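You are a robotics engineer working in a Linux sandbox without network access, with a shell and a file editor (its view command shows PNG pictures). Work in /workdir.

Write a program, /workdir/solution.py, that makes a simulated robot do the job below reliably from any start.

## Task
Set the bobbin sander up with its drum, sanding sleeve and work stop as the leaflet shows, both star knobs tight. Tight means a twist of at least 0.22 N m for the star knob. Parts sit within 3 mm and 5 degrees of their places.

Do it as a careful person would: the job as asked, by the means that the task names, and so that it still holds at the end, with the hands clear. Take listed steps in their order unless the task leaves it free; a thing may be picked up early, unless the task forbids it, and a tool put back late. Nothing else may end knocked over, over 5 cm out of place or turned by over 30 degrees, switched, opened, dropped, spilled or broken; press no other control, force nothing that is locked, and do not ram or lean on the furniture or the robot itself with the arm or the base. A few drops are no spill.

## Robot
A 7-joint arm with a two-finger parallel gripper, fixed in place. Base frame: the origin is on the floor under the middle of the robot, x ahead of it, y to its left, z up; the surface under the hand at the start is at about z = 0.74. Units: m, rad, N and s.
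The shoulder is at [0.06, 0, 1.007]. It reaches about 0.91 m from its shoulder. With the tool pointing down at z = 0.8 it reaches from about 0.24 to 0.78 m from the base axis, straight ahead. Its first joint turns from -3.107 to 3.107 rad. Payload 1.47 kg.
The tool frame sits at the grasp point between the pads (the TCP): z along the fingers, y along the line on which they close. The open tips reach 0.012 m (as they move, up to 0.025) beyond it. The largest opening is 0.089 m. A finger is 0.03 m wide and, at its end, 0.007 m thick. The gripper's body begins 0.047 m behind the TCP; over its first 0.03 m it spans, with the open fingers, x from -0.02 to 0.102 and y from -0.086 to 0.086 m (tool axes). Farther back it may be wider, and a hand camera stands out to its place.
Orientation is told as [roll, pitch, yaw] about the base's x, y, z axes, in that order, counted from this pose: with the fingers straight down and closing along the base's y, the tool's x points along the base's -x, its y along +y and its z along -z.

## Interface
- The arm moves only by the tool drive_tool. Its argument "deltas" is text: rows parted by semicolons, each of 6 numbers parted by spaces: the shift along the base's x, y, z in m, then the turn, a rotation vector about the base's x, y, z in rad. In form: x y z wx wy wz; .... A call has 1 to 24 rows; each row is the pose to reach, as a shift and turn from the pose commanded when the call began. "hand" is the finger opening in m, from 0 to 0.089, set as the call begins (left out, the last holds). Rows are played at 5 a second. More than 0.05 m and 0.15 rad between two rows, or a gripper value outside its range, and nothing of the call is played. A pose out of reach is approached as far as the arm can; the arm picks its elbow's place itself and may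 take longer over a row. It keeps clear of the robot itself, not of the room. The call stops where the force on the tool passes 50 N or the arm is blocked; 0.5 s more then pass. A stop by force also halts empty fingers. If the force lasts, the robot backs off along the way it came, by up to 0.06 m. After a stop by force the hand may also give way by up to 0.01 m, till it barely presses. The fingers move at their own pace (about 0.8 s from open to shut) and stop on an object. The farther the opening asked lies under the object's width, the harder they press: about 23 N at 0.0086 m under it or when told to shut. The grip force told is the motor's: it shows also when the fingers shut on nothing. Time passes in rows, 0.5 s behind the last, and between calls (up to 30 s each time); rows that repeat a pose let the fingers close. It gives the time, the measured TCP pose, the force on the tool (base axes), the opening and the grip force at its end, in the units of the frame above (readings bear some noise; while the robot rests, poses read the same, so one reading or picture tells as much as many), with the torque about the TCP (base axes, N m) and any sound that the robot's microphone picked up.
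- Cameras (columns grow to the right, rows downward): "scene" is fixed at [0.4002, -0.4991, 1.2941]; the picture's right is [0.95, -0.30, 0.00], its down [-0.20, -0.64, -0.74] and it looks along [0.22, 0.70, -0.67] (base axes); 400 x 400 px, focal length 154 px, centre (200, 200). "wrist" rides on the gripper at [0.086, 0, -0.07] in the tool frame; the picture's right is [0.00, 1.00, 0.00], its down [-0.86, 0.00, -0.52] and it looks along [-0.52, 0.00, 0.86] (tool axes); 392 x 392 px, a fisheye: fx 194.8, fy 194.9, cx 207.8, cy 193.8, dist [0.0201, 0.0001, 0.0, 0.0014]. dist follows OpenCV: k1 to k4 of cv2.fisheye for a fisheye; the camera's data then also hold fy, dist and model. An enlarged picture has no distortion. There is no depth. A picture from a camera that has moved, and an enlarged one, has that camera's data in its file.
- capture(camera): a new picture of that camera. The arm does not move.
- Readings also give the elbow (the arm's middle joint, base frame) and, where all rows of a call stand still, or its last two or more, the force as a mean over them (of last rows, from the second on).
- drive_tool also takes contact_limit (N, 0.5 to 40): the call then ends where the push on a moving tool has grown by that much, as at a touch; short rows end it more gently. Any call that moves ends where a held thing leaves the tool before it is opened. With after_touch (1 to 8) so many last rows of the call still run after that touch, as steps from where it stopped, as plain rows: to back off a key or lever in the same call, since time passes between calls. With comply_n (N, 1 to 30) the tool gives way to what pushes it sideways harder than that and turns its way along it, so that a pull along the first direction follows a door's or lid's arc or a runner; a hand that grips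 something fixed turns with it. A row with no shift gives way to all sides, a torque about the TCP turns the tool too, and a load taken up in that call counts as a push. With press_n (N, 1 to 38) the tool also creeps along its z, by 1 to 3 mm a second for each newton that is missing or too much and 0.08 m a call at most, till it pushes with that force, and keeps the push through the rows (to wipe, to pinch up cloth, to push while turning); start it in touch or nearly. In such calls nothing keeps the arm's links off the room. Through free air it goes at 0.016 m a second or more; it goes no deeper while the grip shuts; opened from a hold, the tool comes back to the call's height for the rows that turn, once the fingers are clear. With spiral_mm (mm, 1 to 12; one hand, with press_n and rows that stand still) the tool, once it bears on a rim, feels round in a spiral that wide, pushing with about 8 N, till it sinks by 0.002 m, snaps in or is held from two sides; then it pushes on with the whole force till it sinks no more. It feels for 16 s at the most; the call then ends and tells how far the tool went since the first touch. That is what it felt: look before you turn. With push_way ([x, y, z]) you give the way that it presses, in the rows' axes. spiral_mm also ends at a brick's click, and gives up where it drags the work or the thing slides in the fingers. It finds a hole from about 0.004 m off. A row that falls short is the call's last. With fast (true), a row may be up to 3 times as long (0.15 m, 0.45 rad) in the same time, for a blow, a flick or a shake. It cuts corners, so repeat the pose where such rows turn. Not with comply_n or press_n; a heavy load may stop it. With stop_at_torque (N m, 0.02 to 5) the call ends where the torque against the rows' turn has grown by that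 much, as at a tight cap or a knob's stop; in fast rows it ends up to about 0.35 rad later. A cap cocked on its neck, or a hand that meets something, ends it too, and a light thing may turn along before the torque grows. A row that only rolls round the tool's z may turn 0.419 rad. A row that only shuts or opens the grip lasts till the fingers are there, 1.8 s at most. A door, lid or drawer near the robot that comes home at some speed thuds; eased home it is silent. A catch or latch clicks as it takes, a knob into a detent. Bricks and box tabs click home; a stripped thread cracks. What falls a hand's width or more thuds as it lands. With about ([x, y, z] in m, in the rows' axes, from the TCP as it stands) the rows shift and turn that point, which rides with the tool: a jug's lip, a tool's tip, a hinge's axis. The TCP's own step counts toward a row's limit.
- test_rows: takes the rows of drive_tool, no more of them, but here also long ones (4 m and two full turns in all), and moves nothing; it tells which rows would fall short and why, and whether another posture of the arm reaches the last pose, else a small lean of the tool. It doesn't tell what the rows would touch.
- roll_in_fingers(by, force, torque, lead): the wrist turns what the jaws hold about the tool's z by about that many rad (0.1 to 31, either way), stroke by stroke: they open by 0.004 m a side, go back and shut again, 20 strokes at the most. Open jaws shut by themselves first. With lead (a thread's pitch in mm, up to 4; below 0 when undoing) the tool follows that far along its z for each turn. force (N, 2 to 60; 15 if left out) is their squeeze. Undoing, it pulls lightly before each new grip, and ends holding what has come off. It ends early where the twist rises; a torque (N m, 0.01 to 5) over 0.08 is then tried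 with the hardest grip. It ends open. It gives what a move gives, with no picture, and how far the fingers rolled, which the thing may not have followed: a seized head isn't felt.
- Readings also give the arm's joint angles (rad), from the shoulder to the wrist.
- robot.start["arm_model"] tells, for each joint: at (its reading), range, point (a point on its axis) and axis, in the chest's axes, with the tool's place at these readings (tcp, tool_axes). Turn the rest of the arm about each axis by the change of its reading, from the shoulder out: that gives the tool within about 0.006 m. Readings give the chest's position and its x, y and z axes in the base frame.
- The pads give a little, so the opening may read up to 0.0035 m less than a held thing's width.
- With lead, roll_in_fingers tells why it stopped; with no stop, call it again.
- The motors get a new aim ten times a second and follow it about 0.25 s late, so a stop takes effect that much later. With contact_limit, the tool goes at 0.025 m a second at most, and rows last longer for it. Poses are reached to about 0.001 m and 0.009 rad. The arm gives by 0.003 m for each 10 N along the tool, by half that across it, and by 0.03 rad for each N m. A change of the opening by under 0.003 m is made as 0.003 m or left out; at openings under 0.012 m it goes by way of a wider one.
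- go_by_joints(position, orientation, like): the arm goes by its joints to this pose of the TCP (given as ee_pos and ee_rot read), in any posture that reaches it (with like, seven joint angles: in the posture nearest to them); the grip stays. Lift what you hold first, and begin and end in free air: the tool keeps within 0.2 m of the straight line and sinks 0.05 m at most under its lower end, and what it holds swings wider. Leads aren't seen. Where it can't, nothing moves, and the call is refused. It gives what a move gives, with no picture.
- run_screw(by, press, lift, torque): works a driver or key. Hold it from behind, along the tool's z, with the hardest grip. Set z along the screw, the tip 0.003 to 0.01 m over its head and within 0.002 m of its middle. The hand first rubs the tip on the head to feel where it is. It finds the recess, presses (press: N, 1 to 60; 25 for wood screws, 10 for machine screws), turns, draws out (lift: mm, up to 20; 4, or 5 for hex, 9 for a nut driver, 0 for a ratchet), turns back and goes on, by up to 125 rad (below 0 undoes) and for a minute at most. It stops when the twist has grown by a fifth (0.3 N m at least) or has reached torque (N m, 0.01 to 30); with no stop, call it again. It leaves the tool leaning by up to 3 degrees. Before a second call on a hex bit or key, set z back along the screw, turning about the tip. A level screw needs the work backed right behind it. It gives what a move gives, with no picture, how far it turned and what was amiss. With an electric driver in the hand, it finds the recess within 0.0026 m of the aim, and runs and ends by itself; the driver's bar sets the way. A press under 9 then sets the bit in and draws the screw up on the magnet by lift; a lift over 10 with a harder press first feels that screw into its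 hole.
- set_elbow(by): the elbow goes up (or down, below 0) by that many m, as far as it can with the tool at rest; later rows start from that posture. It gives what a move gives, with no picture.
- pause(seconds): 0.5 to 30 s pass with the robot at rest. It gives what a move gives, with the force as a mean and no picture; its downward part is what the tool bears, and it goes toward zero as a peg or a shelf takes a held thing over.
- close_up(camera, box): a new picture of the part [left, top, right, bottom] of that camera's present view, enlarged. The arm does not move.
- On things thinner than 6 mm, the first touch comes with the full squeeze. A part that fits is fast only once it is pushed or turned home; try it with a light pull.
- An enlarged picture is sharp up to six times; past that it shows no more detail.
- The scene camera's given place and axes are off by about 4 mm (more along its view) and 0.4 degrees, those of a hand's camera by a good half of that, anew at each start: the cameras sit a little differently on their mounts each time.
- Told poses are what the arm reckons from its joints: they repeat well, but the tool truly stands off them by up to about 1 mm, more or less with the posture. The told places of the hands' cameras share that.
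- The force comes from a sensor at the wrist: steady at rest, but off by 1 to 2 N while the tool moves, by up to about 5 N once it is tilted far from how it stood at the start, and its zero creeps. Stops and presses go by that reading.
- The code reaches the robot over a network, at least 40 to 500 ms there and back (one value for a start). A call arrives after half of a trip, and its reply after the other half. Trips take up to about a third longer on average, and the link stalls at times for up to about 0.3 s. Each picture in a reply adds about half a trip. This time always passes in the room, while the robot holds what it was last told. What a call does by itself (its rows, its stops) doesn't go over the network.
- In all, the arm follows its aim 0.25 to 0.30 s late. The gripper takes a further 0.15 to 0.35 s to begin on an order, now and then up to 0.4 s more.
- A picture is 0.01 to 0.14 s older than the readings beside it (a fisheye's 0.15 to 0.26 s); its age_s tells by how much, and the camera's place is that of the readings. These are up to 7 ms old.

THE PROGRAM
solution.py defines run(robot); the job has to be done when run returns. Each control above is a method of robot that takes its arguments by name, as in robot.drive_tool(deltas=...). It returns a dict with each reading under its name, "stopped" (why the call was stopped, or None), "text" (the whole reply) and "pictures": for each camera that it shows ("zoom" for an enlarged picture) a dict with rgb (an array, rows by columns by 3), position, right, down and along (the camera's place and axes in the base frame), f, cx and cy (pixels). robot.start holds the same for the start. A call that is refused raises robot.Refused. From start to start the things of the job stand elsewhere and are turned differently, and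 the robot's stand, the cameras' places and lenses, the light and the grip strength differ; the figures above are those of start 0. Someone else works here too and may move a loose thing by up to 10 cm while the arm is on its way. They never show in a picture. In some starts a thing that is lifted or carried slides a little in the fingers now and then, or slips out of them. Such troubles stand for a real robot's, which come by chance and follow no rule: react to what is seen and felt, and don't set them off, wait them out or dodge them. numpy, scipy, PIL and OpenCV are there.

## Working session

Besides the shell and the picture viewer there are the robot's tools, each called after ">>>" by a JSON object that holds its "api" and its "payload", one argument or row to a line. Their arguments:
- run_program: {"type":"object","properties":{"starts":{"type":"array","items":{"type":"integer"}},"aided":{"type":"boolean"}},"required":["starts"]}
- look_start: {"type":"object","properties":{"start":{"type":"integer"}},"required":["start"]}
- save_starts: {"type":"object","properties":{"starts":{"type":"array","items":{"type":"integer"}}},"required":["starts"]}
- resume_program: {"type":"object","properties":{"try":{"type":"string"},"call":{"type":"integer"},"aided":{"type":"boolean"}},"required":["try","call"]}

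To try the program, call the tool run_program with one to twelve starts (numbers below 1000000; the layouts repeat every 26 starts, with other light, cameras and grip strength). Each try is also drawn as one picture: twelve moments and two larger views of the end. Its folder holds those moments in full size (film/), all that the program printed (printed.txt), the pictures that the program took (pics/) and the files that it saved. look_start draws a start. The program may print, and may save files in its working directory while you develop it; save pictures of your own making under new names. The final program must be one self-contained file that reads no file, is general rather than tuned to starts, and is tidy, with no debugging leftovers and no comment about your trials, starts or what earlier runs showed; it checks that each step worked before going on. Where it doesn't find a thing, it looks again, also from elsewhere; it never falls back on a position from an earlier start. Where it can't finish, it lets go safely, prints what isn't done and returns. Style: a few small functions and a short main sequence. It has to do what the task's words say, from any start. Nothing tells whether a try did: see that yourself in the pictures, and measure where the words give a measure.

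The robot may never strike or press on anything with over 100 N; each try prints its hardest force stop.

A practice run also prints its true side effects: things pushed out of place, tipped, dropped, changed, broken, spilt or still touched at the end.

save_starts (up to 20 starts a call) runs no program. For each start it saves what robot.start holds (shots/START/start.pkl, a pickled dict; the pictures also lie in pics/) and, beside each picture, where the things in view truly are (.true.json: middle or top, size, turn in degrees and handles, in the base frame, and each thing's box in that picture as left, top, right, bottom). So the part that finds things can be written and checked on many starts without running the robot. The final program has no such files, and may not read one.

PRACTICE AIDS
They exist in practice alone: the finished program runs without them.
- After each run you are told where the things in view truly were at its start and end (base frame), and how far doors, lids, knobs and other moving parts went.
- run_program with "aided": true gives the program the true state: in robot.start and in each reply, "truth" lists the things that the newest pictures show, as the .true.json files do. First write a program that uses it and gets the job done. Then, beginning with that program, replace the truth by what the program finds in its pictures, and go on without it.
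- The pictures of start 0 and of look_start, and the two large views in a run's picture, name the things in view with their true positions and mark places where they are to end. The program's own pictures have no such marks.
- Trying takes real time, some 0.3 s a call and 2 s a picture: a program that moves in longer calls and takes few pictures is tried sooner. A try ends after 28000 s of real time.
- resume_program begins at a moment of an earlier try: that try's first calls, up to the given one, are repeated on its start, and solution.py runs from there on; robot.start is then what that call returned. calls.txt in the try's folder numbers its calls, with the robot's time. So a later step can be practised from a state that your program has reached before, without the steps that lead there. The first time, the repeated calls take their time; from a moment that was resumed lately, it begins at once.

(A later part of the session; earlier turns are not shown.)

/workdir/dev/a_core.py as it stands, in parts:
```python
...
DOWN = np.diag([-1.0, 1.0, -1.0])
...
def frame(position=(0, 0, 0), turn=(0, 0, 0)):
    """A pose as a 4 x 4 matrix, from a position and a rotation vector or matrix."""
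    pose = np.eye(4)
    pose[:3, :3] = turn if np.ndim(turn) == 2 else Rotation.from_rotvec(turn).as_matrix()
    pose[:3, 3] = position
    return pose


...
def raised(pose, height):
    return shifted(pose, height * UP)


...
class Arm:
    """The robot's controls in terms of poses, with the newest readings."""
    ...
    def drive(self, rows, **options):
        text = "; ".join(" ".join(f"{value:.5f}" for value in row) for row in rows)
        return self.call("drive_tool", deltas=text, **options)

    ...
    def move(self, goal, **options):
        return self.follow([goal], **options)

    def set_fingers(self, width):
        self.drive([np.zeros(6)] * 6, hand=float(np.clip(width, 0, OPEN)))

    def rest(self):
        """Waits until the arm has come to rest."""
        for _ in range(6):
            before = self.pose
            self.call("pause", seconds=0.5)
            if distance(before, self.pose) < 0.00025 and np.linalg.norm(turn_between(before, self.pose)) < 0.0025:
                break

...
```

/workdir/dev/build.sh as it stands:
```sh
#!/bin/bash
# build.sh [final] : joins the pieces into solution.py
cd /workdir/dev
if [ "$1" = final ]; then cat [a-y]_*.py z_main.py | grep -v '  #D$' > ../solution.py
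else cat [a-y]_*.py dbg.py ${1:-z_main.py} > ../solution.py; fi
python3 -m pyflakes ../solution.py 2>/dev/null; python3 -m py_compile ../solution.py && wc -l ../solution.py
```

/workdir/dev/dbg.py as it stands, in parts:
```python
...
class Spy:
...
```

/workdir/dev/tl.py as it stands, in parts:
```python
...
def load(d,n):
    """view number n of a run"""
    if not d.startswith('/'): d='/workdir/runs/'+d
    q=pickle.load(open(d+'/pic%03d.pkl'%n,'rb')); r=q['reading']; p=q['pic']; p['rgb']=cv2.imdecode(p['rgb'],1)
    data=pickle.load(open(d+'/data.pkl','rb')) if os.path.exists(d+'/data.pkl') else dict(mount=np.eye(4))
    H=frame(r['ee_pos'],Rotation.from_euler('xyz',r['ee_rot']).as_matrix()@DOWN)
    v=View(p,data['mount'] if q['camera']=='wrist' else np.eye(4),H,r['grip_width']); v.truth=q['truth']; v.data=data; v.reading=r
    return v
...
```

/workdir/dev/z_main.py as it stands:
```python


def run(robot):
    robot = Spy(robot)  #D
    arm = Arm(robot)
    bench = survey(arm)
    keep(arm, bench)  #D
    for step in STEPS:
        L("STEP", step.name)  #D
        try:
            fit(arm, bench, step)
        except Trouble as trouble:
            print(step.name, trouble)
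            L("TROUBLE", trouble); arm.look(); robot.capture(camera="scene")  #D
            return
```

View /workdir/start0/pics/000_scene.png

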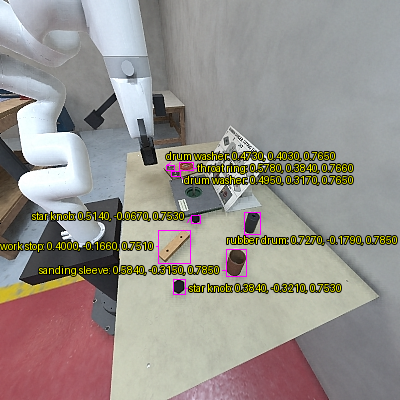

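```bash
cd /workdir && ls runs/002_start1/pics runs/003_start11/pics runs/004_start11/pics runs/005_start11/pics | tr '\n' ' ' | cut -c1-3000; echo; ls pics shots/0 shots/0/pics; cat /tmp/mont.py; cat /tmp/off.py; cat /tmp/det.py
```

```text
runs/002_start1/pics: 000_scene.json 000_scene.png 000_wrist.json 000_wrist.png  runs/003_start11/pics: 000_scene.json 000_scene.png 000_wrist.json 000_wrist.png 001_zoom.json 001_zoom.png 002_zoom.json 002_zoom.png 003_zoom.json 003_zoom.png 004_zoom.json 004_zoom.png 005_zoom.json 005_zoom.png 006_zoom.json 006_zoom.png 007_zoom.json 007_zoom.png 008_zoom.json 008_zoom.png  runs/004_start11/pics: 000_scene.json 000_scene.png 000_wrist.json 000_wrist.png 002_wrist.json 002_wrist.png 003_zoom.json 003_zoom.png 004_zoom.json 004_zoom.png 005_zoom.json 005_zoom.png 006_zoom.json 006_zoom.png 009_wrist.json 009_wrist.png 010_zoom.json 010_zoom.png 011_zoom.json 011_zoom.png 012_zoom.json 012_zoom.png 013_zoom.json 013_zoom.png 015_wrist.json 015_wrist.png 016_zoom.json 016_zoom.png 017_zoom.json 017_zoom.png 018_zoom.json 018_zoom.png 019_zoom.json 019_zoom.png 022_wrist.json 022_wrist.png 023_zoom.json 023_zoom.png 024_zoom.json 024_zoom.png 025_zoom.json 025_zoom.png 026_zoom.json 026_zoom.png 028_zoom.json 028_zoom.png 031_zoom.json 031_zoom.png 034_zoom.json 034_zoom.png 035_wrist.json 035_wrist.png 038_zoom.json 038_zoom.png 041_wrist.json 041_wrist.png 042_zoom.json 042_zoom.png 043_zoom.json 043_zoom.png 047_wrist.json 047_wrist.png 048_zoom.json 048_zoom.png 049_zoom.json 049_zoom.png 053_wrist.json 053_wrist.png 054_zoom.json 054_zoom.png 055_zoom.json 055_zoom.png 059_wrist.json 059_wrist.png 060_zoom.json 060_zoom.png 061_zoom.json 061_zoom.png  runs/005_start11/pics: 000_scene.json 000_scene.png 000_wrist.json 000_wrist.png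 006_wrist.json 006_wrist.png 008_wrist.json 008_wrist.png 009_wrist.json 009_wrist.png 015_zoom.json 015_zoom.png 016_zoom.json 016_zoom.png 020_zoom.json 020_zoom.png 021_zoom.json 021_zoom.png 024_zoom.json 024_zoom.png 025_zoom.json 025_zoom.png 029_zoom.json 029_zoom.png 030_zoom.json 030_zoom.png 033_zoom.json 033_zoom.png 034_zoom.json 034_zoom.png 038_zoom.json 038_zoom.png 039_zoom.json 039_zoom.png 042_zoom.json 042_zoom.png 043_zoom.json 043_zoom.png 047_zoom.json 047_zoom.png 048_zoom.json 048_zoom.png 

pics:

shots/0:
pics
start.pkl

shots/0/pics:
000_scene.json
000_scene.png
000_scene.true.json
000_wrist.json
000_wrist.png
000_wrist.true.json
import sys, numpy as np
from PIL import Image, ImageDraw
out=sys.argv[1]; cols=int(sys.argv[2]); sz=int(sys.argv[3]); fs=sys.argv[4:]
rows=(len(fs)+cols-1)//cols
M=Image.new('RGB',(cols*sz,rows*sz))
for i,f in enumerate(fs):
    im=Image.open(f).convert('RGB'); k=sz/max(im.size); im=im.resize((int(im.size[0]*k),int(im.size[1]*k)),Image.LANCZOS)
    d=ImageDraw.Draw(im); t='/'.join(f.split('/')[-3:]).replace('/pics','').replace('.png','')[-40:]
    d.rectangle([0,0,6*len(t)+2,11],fill=(0,0,0)); d.text((1,0),t,fill=(255,255,0))
    M.paste(im,(i%cols*sz,i//cols*sz))
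M.save(out)
exec(open('/workdir/dev/tl.py').read())
def L(*a): print(*a,end=' |')
for s in (0,6):
    vs,d=views006(s); B=Bench(d['table'],d['S'],[vs[0],vs[6],vs[7]])
    B.loose=[Thing(NAMES[t['name']],tpose(t)) for t in d['truth'] if t['name'] in NAMES]
    print(s)
    for st in STEPS:
        t0=time.time(); th=find(None,B,st.part); g,p,o,direct=choose_hold(B,th,st); B.forget(th)
        r=st.release(B,Room(B.relief(B.loose+st.obstacles(B))),inverse(p)@g)
        print(r and (arm_terms(r[1]),r[4]),round(time.time()-t0,1))
        B.fitted.append(Thing(st.part,B.sander@st.seat))
exec(open('/workdir/dev/tl.py').read())
import sys
ims=[]
for s in range(12):
    vs,d=views006(s); t0=time.time(); B=Bench(d['table'],d['S'],[vs[0],vs[1],vs[6],vs[7]])
    tr=[t for t in d['truth'] if t['name'] in NAMES]
    lf=[t for t in d['truth'] if t['name']=='leaflet']
    print(s,'leaf',apply(B.leaflet,[0.093,0,0])*1000,np.degrees(heading(B.leaflet))-90,[(t['centre'],t['yaw']) for t in lf],round(time.time()-t0,2))
    for k in (6,7):
        v=vs[k]; t0=time.time(); F=B.spot(v); dt=time.time()-t0; out=[]
        for th,n in zip(F,v.notes):
            c=[t for t in tr if NAMES[t['name']] is th.part]; e=min((th.pose[:3,3]-t['centre'] for t in c),key=np.linalg.norm)*1000
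            out.append(f"{th.part.name[-4:]}{'!' if np.linalg.norm(e)>6 or th.pose[2,2]<.9 else ''} {np.linalg.norm(e):.0f} {n[0]:.2f}/{n[1]:.2f}")
        print('  ',k,round(dt,1),' | '.join(out))
        im=draw(v,F,k=1,text=str(s)); D=ImageDraw.Draw(im)
        for u in v.project(apply(B.leaflet,np.r_[leaflet_face([0,1],np.linspace(-1,1,30)),leaflet_face(np.linspace(0,1,30),[-1,1])])): D.ellipse([u[0]-1,u[1]-1,u[0]+1,u[1]+1],fill=(255,0,255))
        e=np.argwhere(cv2.morphologyEx(B.top,cv2.MORPH_GRADIENT,np.ones((3,3)))>0)[::10,::-1]*CELL+MAP_CORNER
        for u in v.project(np.c_[e,np.full(len(e),TABLE_Z)]): D.point(tuple(u),fill=(0,255,255))
        ims.append(im.crop((0,0,392,310)).resize((392,310)))
M=Image.new('RGB',(392*4,310*6))
for i,im in enumerate(ims): M.paste(im,(i%4*392,i//4*310))
M.save('/tmp/a.png')
```

View /workdir/runs/009_start0/film.png

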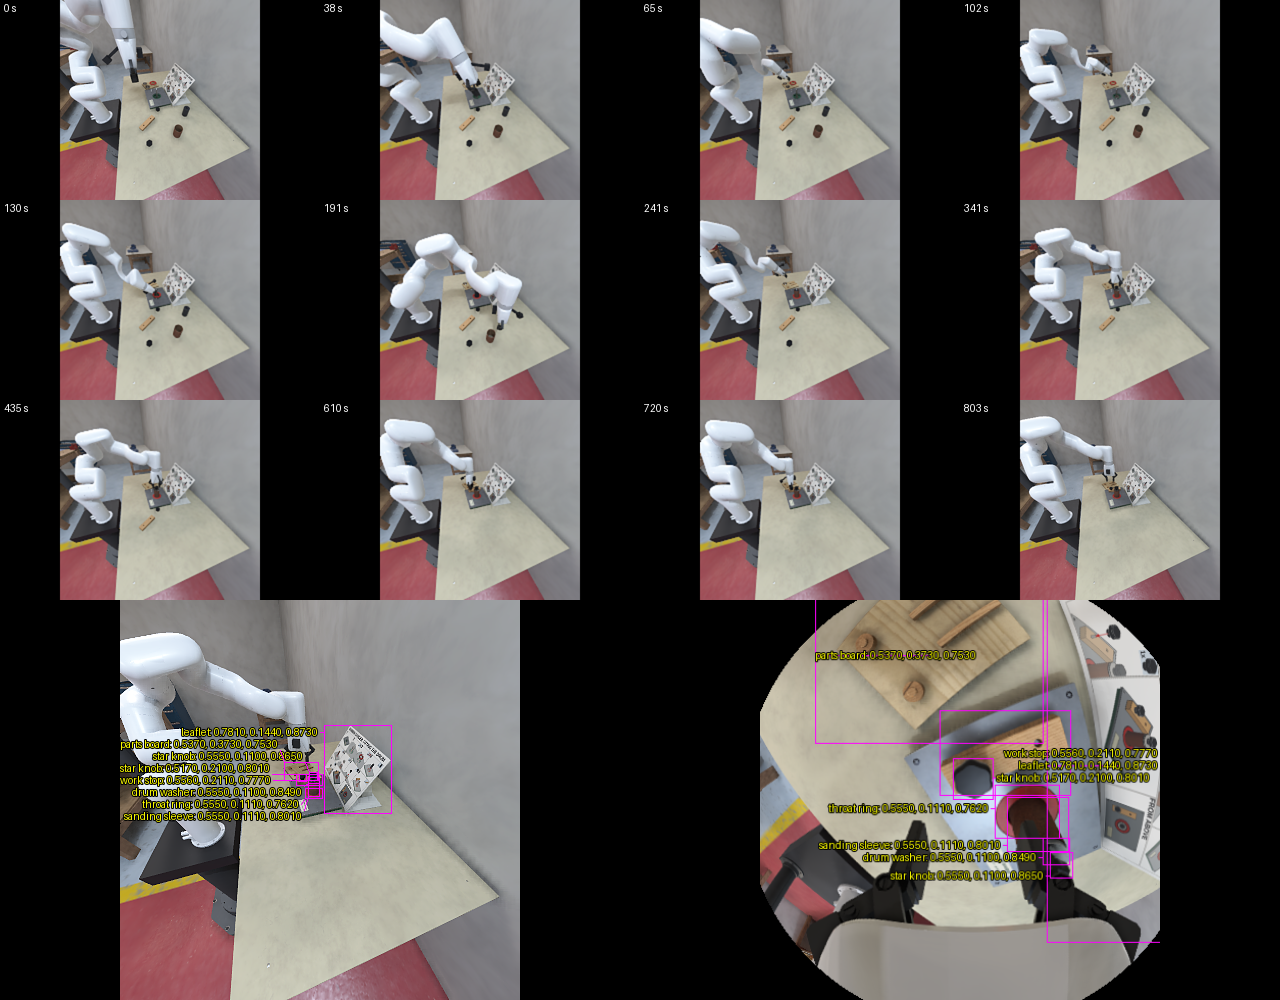

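```bash
cd /workdir && python3 /tmp/mont.py /tmp/a.png 3 420 runs/004_start11/pics/00{3,4,5,6}_zoom.png runs/004_start11/pics/01{0,1}_zoom.png; ls runs/006_start0/pics
```

```text
000_scene.json
000_scene.png
000_wrist.json
000_wrist.png
002_wrist.json
002_wrist.png
005_wrist.json
005_wrist.png
007_wrist.json
007_wrist.png
010_wrist.json
010_wrist.png
014_wrist.json
014_wrist.png
016_wrist.json
016_wrist.png
020_wrist.json
020_wrist.png
024_wrist.json
024_wrist.png
```

View /tmp/a.png

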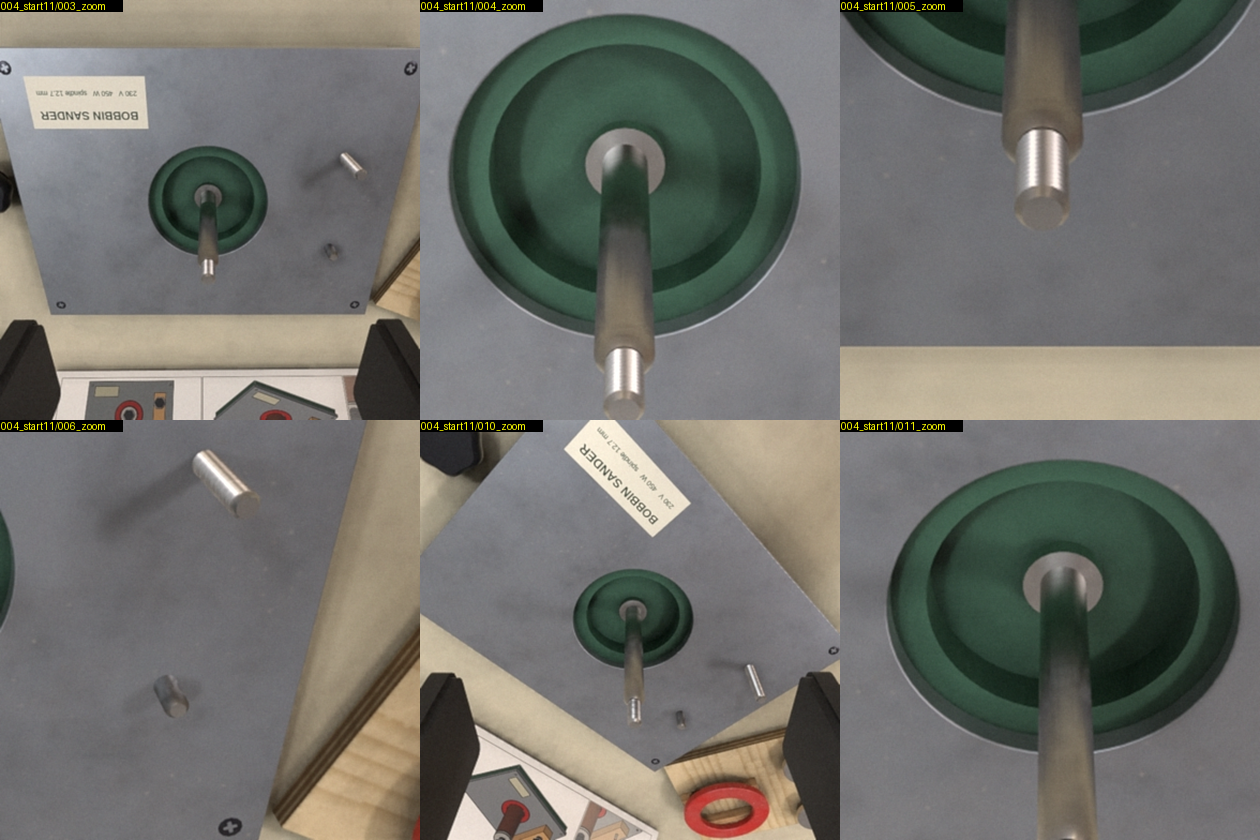

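```bash
cd /workdir && python3 /tmp/mont.py /tmp/a.png 4 330 runs/004_start11/pics/0{16,17,18,19,23,24,25,26,28,31,34,38}_zoom.png
```

```text
(no output)
```

View /tmp/a.png

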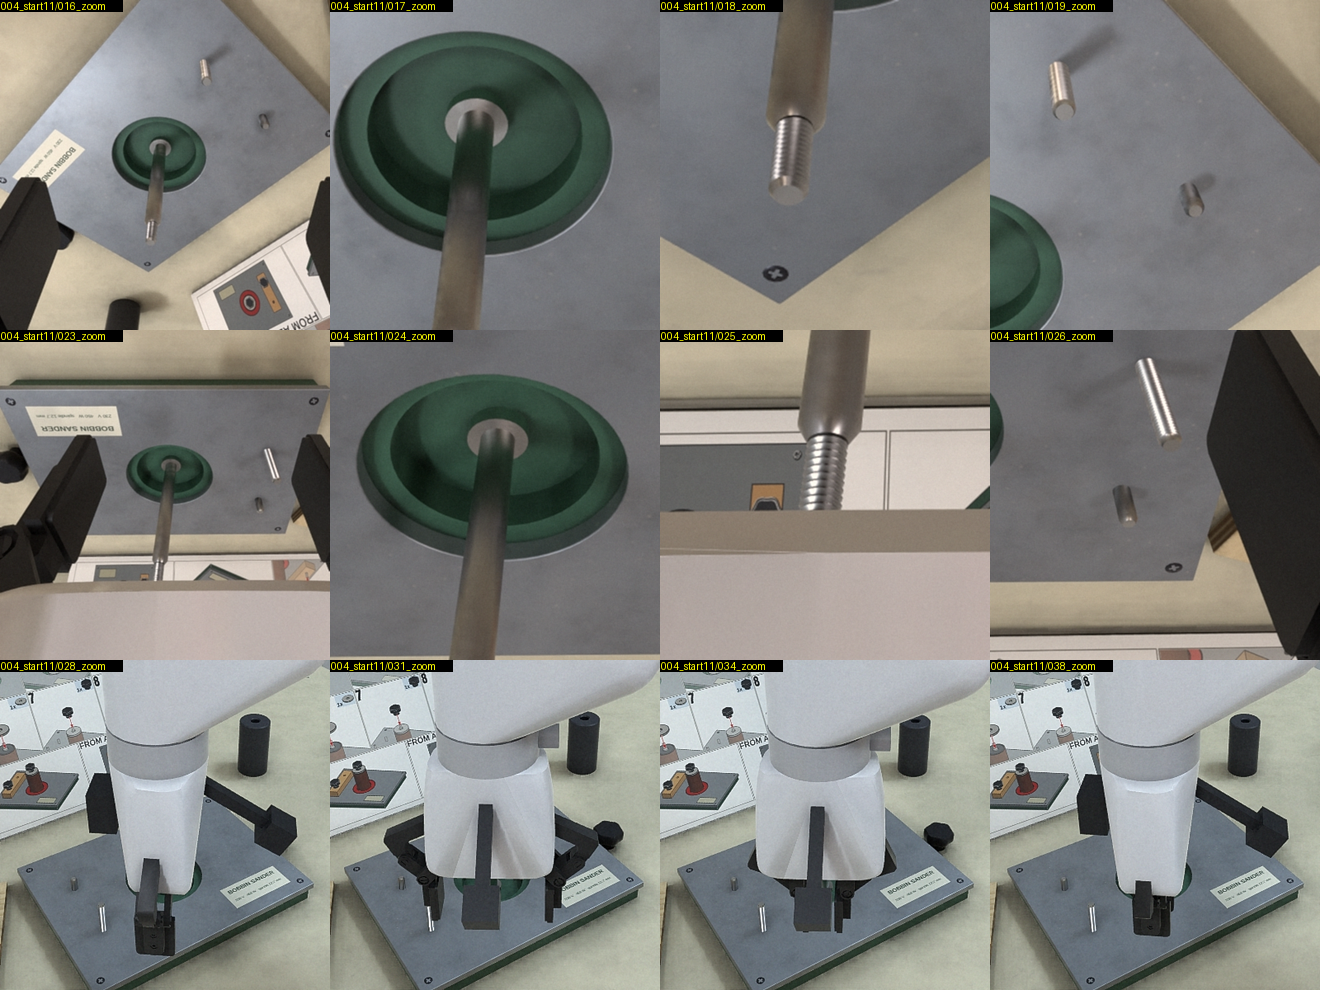

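```bash
cd /workdir && python3 /tmp/mont.py /tmp/a.png 4 330 runs/003_start11/pics/00{1,2,3,4,5,6,7,8}_zoom.png; python3 /tmp/mont.py /tmp/b.png 4 330 runs/006_start{0,1,2,3,4,5,6,7,8,9,10,11}/pics/002_wrist.png
```

```text
(no output)
```

View /tmp/a.png

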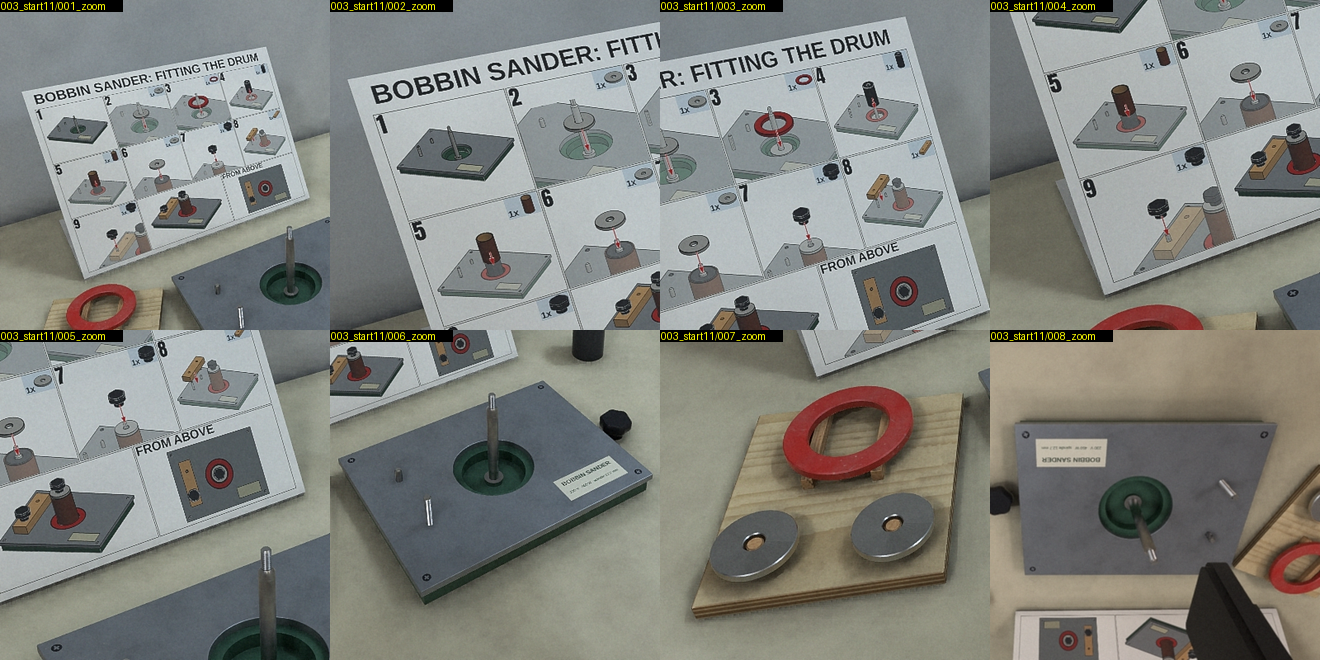

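View /tmp/b.png

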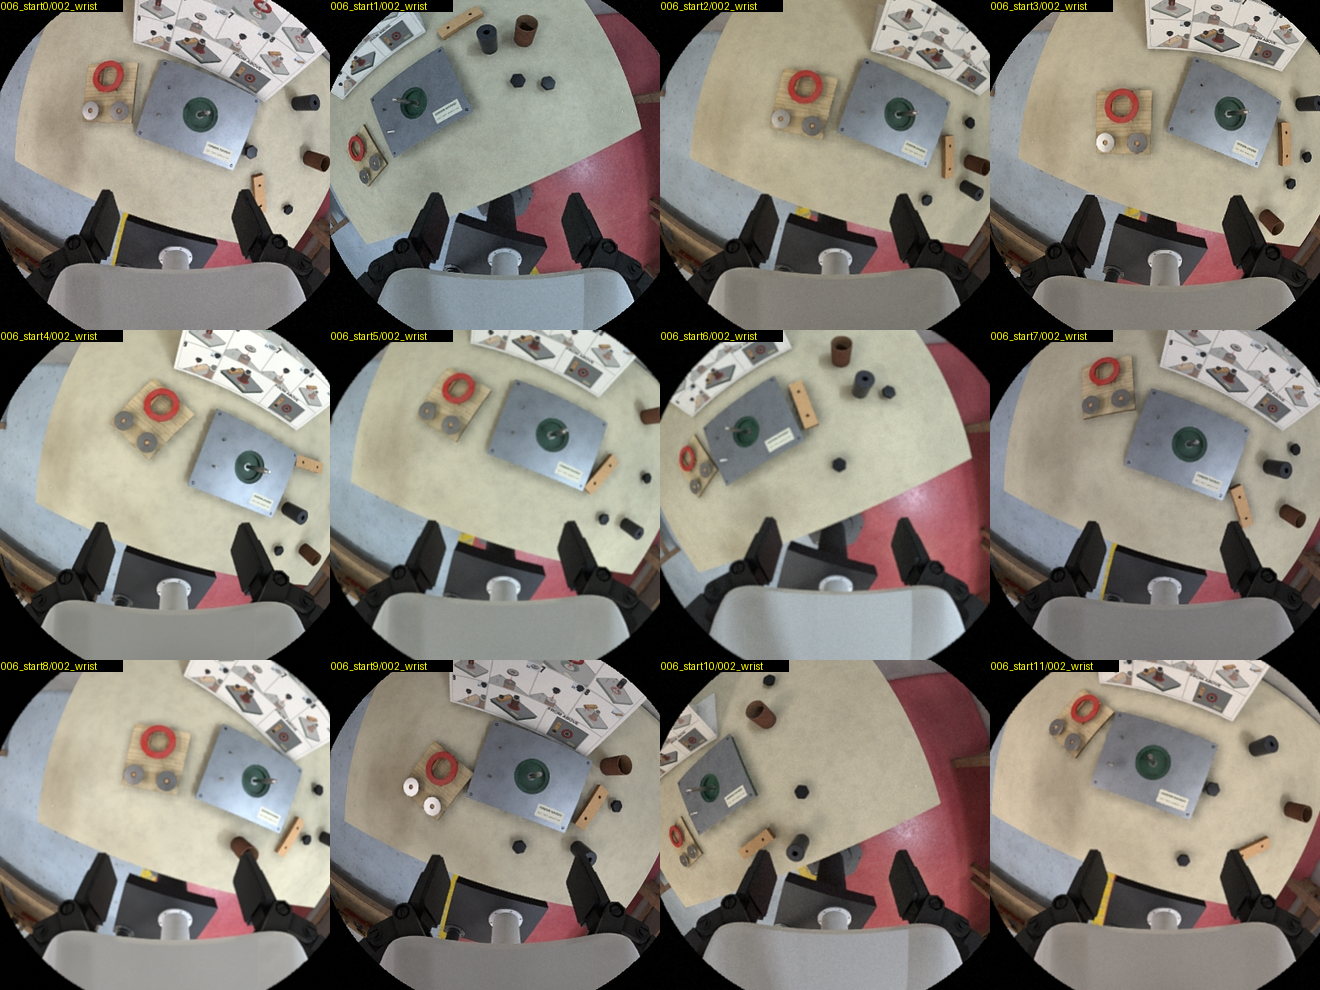

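```bash
cd /workdir && dev/lg 009_start1 "STEP sanding" 60; cat runs/009_start1/printed.txt | head -20
```

```text
STEP sanding sleeve
    hold sanding sleeve 0.7 [ 0.7324  0.2767  0.8269  0.072   0.3512 -0.0011] (0.074, True) 0.072
  #145 drive {'hand': 0.089, 'n': 19} t=218.4 p=[0.765, 0.1996, 0.8773] r=[0.003, 0.351, -2.791] F=[-0.9, 0.3, -0.8] w=0.0887 g=0.1 
  #146 pause {'seconds': 0.5} t=219.7 p=[0.7649, 0.1999, 0.8774] r=[0.003, 0.351, -2.791] F=[-0.7, 0.2, -0.8] w=0.0887 g=0.0
  #147 pause {'seconds': 0.5} t=220.9 p=[0.7649, 0.1999, 0.8774] r=[0.003, 0.351, -2.791] F=[-0.7, 0.3, -0.8] w=0.0887 g=0.0
    spot work stop [0.7659 0.3979 0.751 ] 1.0 0.81 0.85 True
    spot sanding sleeve [0.7679 0.2018 0.7847] 1.0 0.88 0.74 True
    spot star knob [0.6585 0.0952 0.7535] 1.0 1.0 1.0 True
    spot star knob [0.6335 0.1728 0.7535] 1.0 0.97 1.0 True
    close sanding sleeve @149 [0.7679 0.2017 0.7846] q=0.90 tilt=[-0.3 -0.1] | true [0.769, 0.203, 0.785] tilt 0 yaw 159.0 err=[-1.1 -1.3 -0.4]
    hold sanding sleeve 0.7 [ 0.7318  0.2771  0.8267  0.0718  0.356  -0.0006] (0.074, True) 0.074
  #150 drive {'hand': 0.074, 'n': 6} t=224.8 p=[0.7649, 0.1999, 0.8774] r=[0.003, 0.351, -2.791] F=[-0.7, 0.3, -0.8] w=0.0735 g=0.0
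  #151 drive {'cl': 4, 'n': 3} t=227.6 p=[0.7639, 0.1997, 0.8268] r=[-0.004, 0.356, -2.793] F=[-0.7, 0.2, -0.9] w=0.0735 g=0.0 
  #152 pause {'seconds': 0.5} t=228.8 p=[0.7639, 0.1997, 0.827] r=[-0.004, 0.356, -2.793] F=[-0.6, 0.2, -0.9] w=0.0735 g=0.1
    between sanding sleeve @154 [0.7679 0.2017 0.7851] q=0.87 tilt=[-0.4 -0.2] | true [0.769, 0.203, 0.785] tilt 0 yaw 159.0 err=[-1.1 -1.3  0.1]
  #155 drive {'cl': 4, 'n': 1} t=230.5 p=[0.7639, 0.1997, 0.827] r=[-0.005, 0.356, -2.793] F=[-0.7, 0.2, -0.8] w=0.0735 g=0.1 
  #156 drive {'hand': 0.043, 'n': 6} t=233.0 p=[0.764, 0.2008, 0.8275] r=[-0.005, 0.356, -2.793] F=[-0.9, 0.1, 0.6] w=0.0517 g=22.4
  #157 drive {'n': 3} t=234.3 p=[0.7634, 0.2002, 0.8467] r=[-0.005, 0.356, -2.793] F=[-0.4, 0.1, -0.8] w=0.0517 g=22.0 
  #158 drive {'n': 19} t=239.0 p=[0.4891, 0.4313, 0.9613] r=[0.005, 0.353, -2.36] F=[-0.2, 0.1, -0.9] w=0.0507 g=20.0 
  #159 pause {'seconds': 0.5} t=240.2 p=[0.4894, 0.4314, 0.9616] r=[0.005, 0.353, -2.36] F=[-0.4, 0.3, -0.7] w=0.0507 g=20.8
  #160 pause {'seconds': 0.5} t=241.4 p=[0.4894, 0.4314, 0.9616] r=[0.005, 0.353, -2.36] F=[-0.4, 0.1, -0.8] w=0.0507 g=20.2
    held sanding sleeve @162 [0.4938 0.435  0.9208] q=0.59 tilt=[-0.4  0.2] off=[ 1.5 -0.3  1.3] rot=[-0.1  0.   0. ] | true [0.494, 0.436, 0.919] tilt 1 yaw -170.0 err=[-0.2 -1.   1.8]
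    line_up 2.19 0.009 [-0.1235  0.0488 -0.0154]
  #163 drive {'cl': 4, 'n': 1} t=243.1 p=[0.4872, 0.4311, 0.9605] r=[-0.002, 0.347, -2.352] F=[-0.2, 0.4, -0.8] w=0.0507 g=20.4 
  #164 pause {'seconds': 0.5} t=244.3 p=[0.4874, 0.4311, 0.9605] r=[-0.004, 0.347, -2.352] F=[-0.3, 0.4, -0.9] w=0.0507 g=20.1
    held sanding sleeve @166 [0.4914 0.4349 0.9197] q=0.63 tilt=[-0.  0.] off=[ 0.1 -0.   0. ] rot=[-0.1 -0.2 -0. ] | true [0.491, 0.436, 0.917] tilt 1 yaw -170.0 err=[ 0.4 -1.1  2.7]
    line_up 0.34 0.007 [-0.041   0.4474  0.1914]
  #167 drive {'cl': 4, 'n': 12} t=247.3 p=[0.488, 0.4311, 0.9323] r=[-0.002, 0.347, -2.352] F=[-0.2, -0.3, 0.3] w=0.0507 g=20.2 stopped in row 4: CONTACT
  #168 drive {'cl': 4, 'n': 10} t=248.6 p=[0.4881, 0.4314, 0.9323] r=[-0.002, 0.349, -2.353] F=[0.3, 0.2, 0.0] w=0.0507 g=20.6 stopped in row 2: CONTACT
    left 90.5 drop 0.0
  #169 pause {'seconds': 0.5} t=249.8 p=[0.488, 0.4313, 0.9324] r=[-0.002, 0.349, -2.353] F=[0.2, 0.2, -0.3] w=0.0507 g=20.6
    lowered sanding sleeve @170 [0.4922 0.4352 0.8915] q=0.00 tilt=[-0.2 -0. ] | true [0.492, 0.436, 0.889] tilt 1 yaw -170.0 err=[ 0.2 -0.8  2.5]
  #171 drive {'hand': 0.062, 'n': 6} t=252.4 p=[0.488, 0.4313, 0.9323] r=[-0.002, 0.349, -2.353] F=[-0.2, 0.1, -0.3] w=0.0619 g=0.1
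  #172 drive {'n': 1} t=253.4 p=[0.4872, 0.4311, 0.9616] r=[-0.002, 0.349, -2.353] F=[-0.2, -0.2, -0.4] w=0.0619 g=0.2 
  #173 pause {'seconds': 0.5} t=254.6 p=[0.4875, 0.4311, 0.9619] r=[-0.002, 0.349, -2.353] F=[-0.2, -0.1, -0.2] w=0.0619 g=0.0
  #174 pause {'seconds': 0.5} t=255.8 p=[0.4874, 0.431, 0.9619] r=[-0.002, 0.349, -2.353] F=[-0.3, -0.1, -0.3] w=0.0619 g=0.2
    check sanding sleeve @176 [0.4921 0.434  0.7975] q=0.45 tilt=[-0.5 -0.2] off=[-0.4 -0.6 -3.4] rot=[-0.2 -0.5 -0. ] | true [0.495, 0.442, 0.884] tilt 11 yaw -167.0 err=[ -2.9  -8.  -86.5]
STEP upper washer
    hold washer 0.0 [0.6038 1.354  0.7798 0.0423 0.7    0.    ] (0.068, True) 0.252
  #177 drive {'hand': 0.089, 'n': 17} t=261.7 p=[0.1901, 0.5895, 0.8789] r=[0.0, 0.699, -1.749] F=[0.2, -0.1, -0.1] w=0.0887 g=0.1 
  #178 pause {'seconds': 0.5} t=262.9 p=[0.1899, 0.5895, 0.8789] r=[0.0, 0.696, -1.749] F=[0.5, 0.1, -0.3] w=0.0887 g=0.1
  #179 pause {'seconds': 0.5} t=264.1 p=[0.1898, 0.5895, 0.8789] r=[0.0, 0.696, -1.749] F=[0.5, 0.3, -0.4] w=0.0887 g=0.1
    spot washer [0.1926 0.5919 0.7671] 1.0 0.88 0.9 True
    close washer @181 [0.1928 0.5917 0.7674] q=0.59 tilt=[-0.  0.] | true [0.192, 0.592, 0.765] tilt 0 yaw -35.0 err=[ 0.8 -0.3  2.4]
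    hold washer 0.0 [0.6031 1.3498 0.7865 0.0465 0.6998 0.0002] (0.068, True) 0.254
  #182 drive {'hand': 0.068, 'n': 6} t=267.9 p=[0.1899, 0.5895, 0.8789] r=[0.0, 0.696, -1.749] F=[0.5, 0.3, -0.3] w=0.068 g=0.0
  #183 drive {'cl': 4, 'n': 4} t=272.4 p=[0.1922, 0.5887, 0.786] r=[0.0, 0.705, -1.747] F=[0.5, 0.0, -0.3] w=0.068 g=0.0 
  #184 pause {'seconds': 0.5} t=273.6 p=[0.1922, 0.5887, 0.7863] r=[0.0, 0.705, -1.747] F=[0.4, 0.1, -0.3] w=0.068 g=0.0
  #185 pause {'seconds': 0.5} t=274.8 p=[0.1922, 0.5887, 0.7863] r=[0.0, 0.705, -1.747] F=[0.4, 0.0, -0.3] w=0.068 g=0.1
    between washer @187 [0.1927 0.5915 0.7642] q=0.86 tilt=[-0.  0.] | true [0.192, 0.592, 0.765] tilt 0 yaw -35.0 err=[ 0.7 -0.5 -0.8]
  #188 drive {'cl': 4, 'n': 1} t=276.7 p=[0.1921, 0.5888, 0.7866] r=[0.0, 0.696, -1.747] F=[0.2, 0.5, -1.0] w=0.068 g=0.0 
  #189 drive {'hand': 0.043, 'n': 6} t=279.2 p=[0.1921, 0.5883, 0.7862] r=[-0.002, 0.696, -1.749] F=[0.7, 0.6, -0.1] w=0.0532 g=26.2
  #190 drive {'n': 3} t=280.6 p=[0.1922, 0.588, 0.8066] r=[-0.002, 0.696, -1.749] F=[0.8, 0.3, -1.3] w=0.0528 g=25.6 
  #191 drive {'n': 17} t=282.6 p=[0.292, 0.5577, 0.8397] r=[-0.002, 0.696, -1.934] F=[0.5, 0.3, -0.7] w=0.0428 g=0.1 stopped in row 6: the held thing left the tool; the commanded pose is now the measured one
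TROUBLE the arm stopped on its way: stopped in row 6: the held thing left the tool; the commanded pose is now the measured one
  #192 pause {'seconds': 0.5} t=283.8 p=[0.292, 0.5576, 0.8399] r=[0.0, 0.698, -1.934] F=[0.4, 0.2, -0.6] w=0.0428 g=0.0
  #193 pause {'seconds': 0.5} t=285.0 p=[0.292, 0.5576, 0.8398] r=[0.0, 0.698, -1.934] F=[0.4, 0.1, -0.6] w=0.0428 g=0.0
upper washer the arm stopped on its way: stopped in row 6: the held thing left the tool; the commanded pose is now the measured one
```

```bash
cd /workdir && sed -n 160,172p runs/009_start1/calls.txt | cut -c1-160; grep -n "^S " runs/009_start1/log.txt; grep "#16[4-9] " runs/009_start1/log.txt | cut -c1-260; grep -A3 "between sanding" runs/009_start0/log.txt | cut -c1-220
cat > dev/ex5.py <<'EOF'
def run(robot):
    robot = Spy(robot); arm = Arm(robot)
    arm.drive([np.zeros(6)]*3, press_n=5, spiral_mm=3, push_way=[0,0,-1])
    print(arm.reading['text'])
    arm.rest(); robot.capture(camera='wrist')
EOF
dev/build.sh ex5.py
```

```text
160 241.4 s pause
161 241.6 s capture
162 242.0 s close_up
163 243.1 s drive_tool
164 244.3 s pause
165 244.5 s capture
166 244.9 s close_up
167 247.3 s drive_tool
168 248.6 s drive_tool
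169 249.8 s pause
170 250.0 s capture
171 252.4 s drive_tool
172 253.4 s drive_tool
60:S [0.4918 0.4344 0.7658] 44.93137501651607 mount [-0.1633 -1.2814 -1.6339]
  #164 pause {'seconds': 0.5} t=244.3 p=[0.4874, 0.4311, 0.9605] r=[-0.004, 0.347, -2.352] F=[-0.3, 0.4, -0.9] T=[-0.04, -0.07, -0.02] w=0.0507 g=20.1 J=[0.5, 0.2, 0.3, 1.9, -0.1, 0.7, 0.1] mean force: [-0.27, 0.4, -0.86]
  #165 capture
  #166 close_up
  #167 drive {'contact_limit': 4, 'n': 12} t=247.3 p=[0.488, 0.4311, 0.9323] r=[-0.002, 0.347, -2.352] F=[-0.2, -0.3, 0.3] T=[-0.05, -0.03, -0.02] w=0.0507 g=20.2 J=[0.5, 0.3, 0.3, 1.9, -0.2, 0.6, 0.1] stopped in row 4: CONTACT
  #168 drive {'contact_limit': 4, 'n': 10} t=248.6 p=[0.4881, 0.4314, 0.9323] r=[-0.002, 0.349, -2.353] F=[0.3, 0.2, 0.0] T=[-0.02, -0.1, -0.02] w=0.0507 g=20.6 J=[0.5, 0.3, 0.3, 1.9, -0.2, 0.6, 0.1] stopped in row 2: CONTACT
  #169 pause {'seconds': 0.5} t=249.8 p=[0.488, 0.4313, 0.9324] r=[-0.002, 0.349, -2.353] F=[0.2, 0.2, -0.3] T=[0.0, -0.1, -0.02] w=0.0507 g=20.6 J=[0.5, 0.3, 0.3, 1.9, -0.2, 0.6, 0.1] mean force: [0.22, 0.17, -0.14]
    between sanding sleeve @163 [ 0.5067 -0.334   0.7841] q=0.87 tilt=[-0.2  0.2] | true [0.507, -0.334, 0.785] tilt 0 yaw -165.0 err=[-0.3 -0.  -0.9]
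  #164 drive {'contact_limit': 4, 'n': 1} t=206.9 p=[0.506, -0.334, 0.8223] r=[0.0, 0.003, 2.445] F=[0.0, -0.2, 0.2] T=[0.03, -0.01, -0.01] w=0.0735 g=0.2 J=[-2.8, -0.9, 1.9, 1.8, 1.0, 1.1, -0.5] 
  #165 drive {'hand': 0.043, 'n': 6} t=209.2 p=[0.5062, -0.3339, 0.8226] r=[-0.002, 0.003, 2.445] F=[0.2, 0.0, 1.6] T=[0.05, -0.05, -0.01] w=0.0521 g=19.8 J=[-2.8, -0.9, 1.9, 1.8, 1.0, 1.1, -0.5] mean force: [0.13, -0.16
  #166 drive {'n': 3} t=210.4 p=[0.5063, -0.3337, 0.8413] r=[0.0, 0.003, 2.445] F=[0.1, 0.0, 0.1] T=[0.0, 0.01, -0.02] w=0.0521 g=19.6 J=[-2.8, -0.9, 1.9, 1.8, 0.9, 1.2, -0.5] 
1203 ../solution.py
```

>>> {"api": "resume_program", "payload": {
  "try": "009_start1",
  "call": 168,
  "aided": true
}}

```text
start 1: the program ran to its end; ended at 270 s after 5 calls; force stops 0; side effects: sander sleeve is still touched; picture: runs/010_start1/film.png
truly, at the start (base frame, m): drum washer middle [0.192, 0.592, 0.765], turned -35.0 degrees; throat ring middle [0.284, 0.647, 0.766], turned -35.0 degrees; rubber drum middle [0.709, 0.283, 0.785], turned -36.0 degrees; sanding sleeve middle [0.769, 0.203, 0.785], turned 159.0 degrees; drum washer middle [0.265, 0.542, 0.765], turned -35.0 degrees; work stop middle [0.766, 0.398, 0.751], turned -126.0 degrees; star knob middle [0.659, 0.096, 0.753], turned 6.0 degrees; star knob middle [0.634, 0.173, 0.753], turned 115.0 degrees; parts board middle [0.259, 0.612, 0.753], turned -35.0 degrees
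truly, at the end (base frame, m): drum washer middle [0.192, 0.592, 0.765], turned -35.0 degrees; throat ring middle [0.491, 0.435, 0.762], turned 2.0 degrees; rubber drum middle [0.491, 0.435, 0.801], turned 13.0 degrees; sanding sleeve middle [0.491, 0.437, 0.89], turned -171.0 degrees; drum washer middle [0.491, 0.435, 0.753], turned -94.0 degrees; work stop middle [0.766, 0.398, 0.751], turned -126.0 degrees; star knob middle [0.659, 0.096, 0.753], turned 6.0 degrees; star knob middle [0.634, 0.173, 0.753], turned 115.0 degrees; leaflet middle [0.647, 0.719, 0.873], turned -47.0 degrees; parts board middle [0.259, 0.612, 0.753], turned -35.0 degrees
t: 265.9
ee_pos: [0.4874, 0.432, 0.9321]
ee_rot: [0.005, 0.346, -2.372]
wrist_force: [0.4, -3.1, 5.0]
mean force: [-0.12, -0.15, 4.16]
ft_torque: [-0.26, -0.16, -0.02]
grip_width: 0.0503
grip_force: 20.0
joint angles: [0.497, 0.286, 0.318, 1.918, -0.173, 0.613, 0.141]
elbow: [0.1669, 0.077, 1.2739]
joints allow a turn about the tool's z of: [3.142, -3.665]
the tool went since the first touch: [-0.0002, 0.0008, -0.0002]
chest position: [-0.0003, -0.0002, 1.0071]
chest axes: [[1.0, 0.0, 0.0001], [0.0, 1.0, 0.0002], [-0.0001, -0.0002, 1.0]]
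```

```bash
cd /workdir && cat > dev/ex5.py <<'EOF'
def run(robot):
    robot = Spy(robot); arm = Arm(robot)
    for w in (0.056,0.06,0.055,0.06,0.054,0.06,0.0535,0.06,0.053,0.06,0.0525,0.06,0.052,0.06,0.051,0.06,0.053):
        arm.set_fingers(w)
        if w<0.06: print(w,arm.width,arm.reading['grip_force'])
    import pickle
    d=pickle.load(open('/workdir/runs/009_start1/data.pkl','rb')) if 0 else None
    here=arm.pose
    arm.move(raised(here,0.14))
    goal=frame([0.4872,0.4311,0.9605],Rotation.from_euler('xyz',[-0.004,0.347,-2.352]).as_matrix()@DOWN)
    arm.move(goal); arm.rest(); print(arm.width,arm.reading['grip_force'])
    r=robot.capture(camera='wrist'); print([t for t in r['truth'] if 'sleeve' in t['name'] or 'rubber' in t['name']])
    print(arm.move(raised(goal,-0.117),step=0.01,contact_limit=4),arm.position,arm.force)
    arm.rest(); robot.capture(camera='wrist')
EOF
dev/build.sh ex5.py
```

```text
1212 ../solution.py
```

>>> {"api": "resume_program", "payload": {
  "try": "009_start1",
  "call": 155,
  "aided": true
}}

```text
start 1: the program ran to its end; ended at 286 s after 25 calls; force stops 0; side effects: sander sleeve is still touched; picture: runs/011_start1/film.png
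truly, at the start (base frame, m): drum washer middle [0.192, 0.592, 0.765], turned -35.0 degrees; throat ring middle [0.284, 0.647, 0.766], turned -35.0 degrees; rubber drum middle [0.709, 0.283, 0.785], turned -36.0 degrees; sanding sleeve middle [0.769, 0.203, 0.785], turned 159.0 degrees; drum washer middle [0.265, 0.542, 0.765], turned -35.0 degrees; work stop middle [0.766, 0.398, 0.751], turned -126.0 degrees; star knob middle [0.659, 0.096, 0.753], turned 6.0 degrees; star knob middle [0.634, 0.173, 0.753], turned 115.0 degrees; parts board middle [0.259, 0.612, 0.753], turned -35.0 degrees
truly, at the end (base frame, m): drum washer middle [0.192, 0.592, 0.765], turned -35.0 degrees; throat ring middle [0.491, 0.435, 0.762], turned 2.0 degrees; rubber drum middle [0.491, 0.435, 0.801], turned 4.0 degrees; sanding sleeve middle [0.49, 0.435, 0.802], turned -177.0 degrees; drum washer middle [0.492, 0.435, 0.753], turned -101.0 degrees; work stop middle [0.766, 0.398, 0.751], turned -126.0 degrees; star knob middle [0.659, 0.096, 0.753], turned 6.0 degrees; star knob middle [0.634, 0.173, 0.753], turned 115.0 degrees; parts board middle [0.259, 0.612, 0.753], turned -35.0 degrees; leaflet middle [0.647, 0.719, 0.873], turned -47.0 degrees
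0.056 0.0557 0.1
0.055 0.0547 0.1
0.054 0.054 0.1
0.0535 0.054 0.3
0.053 0.0536 2.1
0.0525 0.0536 3.1
0.052 0.0536 2.4
0.051 0.0532 4.4
0.053 0.0536 1.8
0.0536 1.4
[{'name': 'rubber drum', 'centre': [0.491, 0.435, 0.801], 'size': [0.048, 0.048, 0.09], 'yaw': 4.0, 'tilt': 0, 'foot_top_z': [0.756, 0.846]}, {'name': 'sanding sleeve', 'centre': [0.492, 0.435, 0.919], 'size': [0.054, 0.054, 0.09], 'yaw': -176.0, 'tilt': 0, 'foot_top_z': [0.874, 0.964]}]
None [0.4867 0.4306 0.8436] [ 0.5 -0.5 -0.6]
```

```bash
cd /workdir && grep "twist" runs/009_start0/log.txt | cut -c1-700; grep "roll_" runs/009_start0/log.txt | head -3 | cut -c1-400; python3 - <<'EOF'
import json,glob,numpy as np
for s in range(20):
    T={}
    for f in glob.glob(f'shots/{s}/pics/*.true.json'):
        j=json.load(open(f))
        j=j if isinstance(j,list) else j.get('things',j)
        for t in j:
            if t['name'] in('parts board','throat ring','drum washer'): T[(t['name'],tuple(t['centre']))]=t
    b=[t for t in T.values() if t['name']=='parts board']
    if not b: continue
    b=b[0]; a=np.radians(b['yaw']); R=np.array([[np.cos(a),np.sin(a)],[-np.sin(a),np.cos(a)]])
    print(s,b['size'],b.get('foot_top_z'),[(t['name'][-4:],np.round(R@(np.array(t['centre'])-b['centre'])[:2]*1000).tolist()) for t in T.values() if t is not b])
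EOF
grep -n "STEP\|close washer\|spot washer" runs/009_start0/log.txt | head -20
```

```text
  #293 roll_ {'by': 3.1416, 'torque': 0.33, 'lead': 1.25} t=519.7 p=[0.5546, 0.1097, 0.8902] r=[0.0, 0.002, -2.024] F=[-0.3, -0.1, 0.4] T=[0.01, -0.05, 0.0] w=0.0536 g=0.1 J=[-1.8, -0.5, 1.9, 2.0, 0.6, 1.0, -1.3] mean force: [-0.49, -0.16, 0.39] fingers rolled: 0.349 strokes: 2 stopped: the twist at the wrist rose to the torque asked for
  #396 roll_ {'by': 3.1416, 'torque': 0.33, 'lead': 1.25} t=799.2 p=[0.5166, 0.2095, 0.8251] r=[-0.003, 0.003, -2.018] F=[-0.7, 0.0, 0.4] T=[-0.01, -0.12, -0.01] w=0.0577 g=0.0 J=[-1.6, -0.7, 1.9, 2.0, 0.8, 1.0, -1.3] mean force: [-0.42, 0.07, 0.37] fingers rolled: 2.321 strokes: 3 stopped: the twist at the wrist rose to the torque asked for
  #257 roll_ {'by': 3.1416, 'torque': 0.33, 'lead': 1.25} t=325.7 p=[0.5546, 0.1109, 0.8949] r=[0.0, 0.002, 1.721] F=[-0.3, -0.1, -0.2] T=[0.02, -0.05, -0.01] w=0.0601 g=0.1 J=[-1.7, -0.9, 1.6, 1.9, 0.9, 1.3, 1.0] mean force: [0.07, -0.21, 0.12] fingers rolled: 3.142 strokes: 2
  #260 roll_ {'by': 3.1416, 'torque': 0.33, 'lead': 1.25} t=341.4 p=[0.5549, 0.1108, 0.8939] r=[0.005, -0.003, 1.717] F=[0.1, -0.4, 0.0] T=[0.06, 0.02, -0.01] w=0.0595 g=0.0 J=[-1.7, -0.9, 1.6, 1.9, 1.0, 1.3, 1.0] mean force: [0.06, -0.23, 0.03] fingers rolled: 3.142 strokes: 2
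  #263 roll_ {'by': 3.1416, 'torque': 0.33, 'lead': 1.25} t=356.8 p=[0.5549, 0.1105, 0.8944] r=[0.0, -0.005, 1.712] F=[0.1, -0.3, 0.4] T=[0.04, 0.01, -0.01] w=0.0595 g=0.1 J=[-1.7, -0.9, 1.6, 1.9, 1.0, 1.3, 1.0] mean force: [0.14, -0.33, 0.14] fingers rolled: 3.142 strokes: 2
1 [0.156, 0.175, 0.027] [0.74, 0.766] [('sher', [-43.0, -55.0]), ('ring', [0.0, 43.0]), ('sher', [45.0, -54.0])]
2 [0.156, 0.175, 0.027] [0.74, 0.766] [('sher', [-45.0, -54.0]), ('ring', [1.0, 43.0]), ('sher', [44.0, -55.0])]
3 [0.156, 0.175, 0.027] [0.74, 0.766] [('sher', [-44.0, -54.0]), ('ring', [0.0, 43.0]), ('sher', [43.0, -55.0])]
5 [0.156, 0.175, 0.027] [0.74, 0.766] [('sher', [-44.0, -54.0]), ('ring', [-0.0, 43.0]), ('sher', [44.0, -54.0])]
10 [0.156, 0.175, 0.027] [0.74, 0.766] [('sher', [-44.0, -55.0]), ('ring', [-1.0, 42.0]), ('sher', [44.0, -54.0])]
15 [0.156, 0.175, 0.027] [0.74, 0.766] [('sher', [-45.0, -54.0]), ('ring', [1.0, 42.0]), ('sher', [44.0, -55.0])]
45:    spot washer [0.4686 0.4165 0.7468] 1.0 0.99 1.0 True
46:    spot washer [0.4922 0.3243 0.7527] 1.0 0.98 1.0 True
52:    spot washer [ 1.0069 -0.3155  0.7438] 1.0 0.58 0.33 False
55:    spot washer [0.4949 0.3174 0.7618] 1.0 0.82 0.73 True
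56:    spot washer [0.4727 0.4024 0.7657] 1.0 0.72 0.75 True
58:STEP lower washer
65:    spot washer [0.4722 0.4036 0.7613] 1.0 0.99 1.0 True
66:    spot washer [0.4944 0.317  0.767 ] 1.0 0.85 0.83 True
68:    close washer @44 [0.494  0.3168 0.764 ] q=0.69 tilt=[ 0. -0.] | true [0.495, 0.317, 0.765] tilt 0 yaw -76.0 err=[-1.  -0.2 -1. ]
100:STEP throat ring
108:    spot washer [0.4706 0.4017 0.7603] 1.0 0.78 0.89 True
172:STEP rubber drum
216:STEP sanding sleeve
275:STEP upper washer
281:    spot washer [0.4729 0.402  0.7656] 1.0 0.82 0.93 True
283:    close washer @193 [0.4727 0.4021 0.7643] q=0.66 tilt=[ 0. -0.] | true [0.473, 0.403, 0.765] tilt 0 yaw -76.0 err=[-0.3 -0.9 -0.7]
325:STEP spindle's star knob
417:STEP work stop
464:STEP stud's star knob
```

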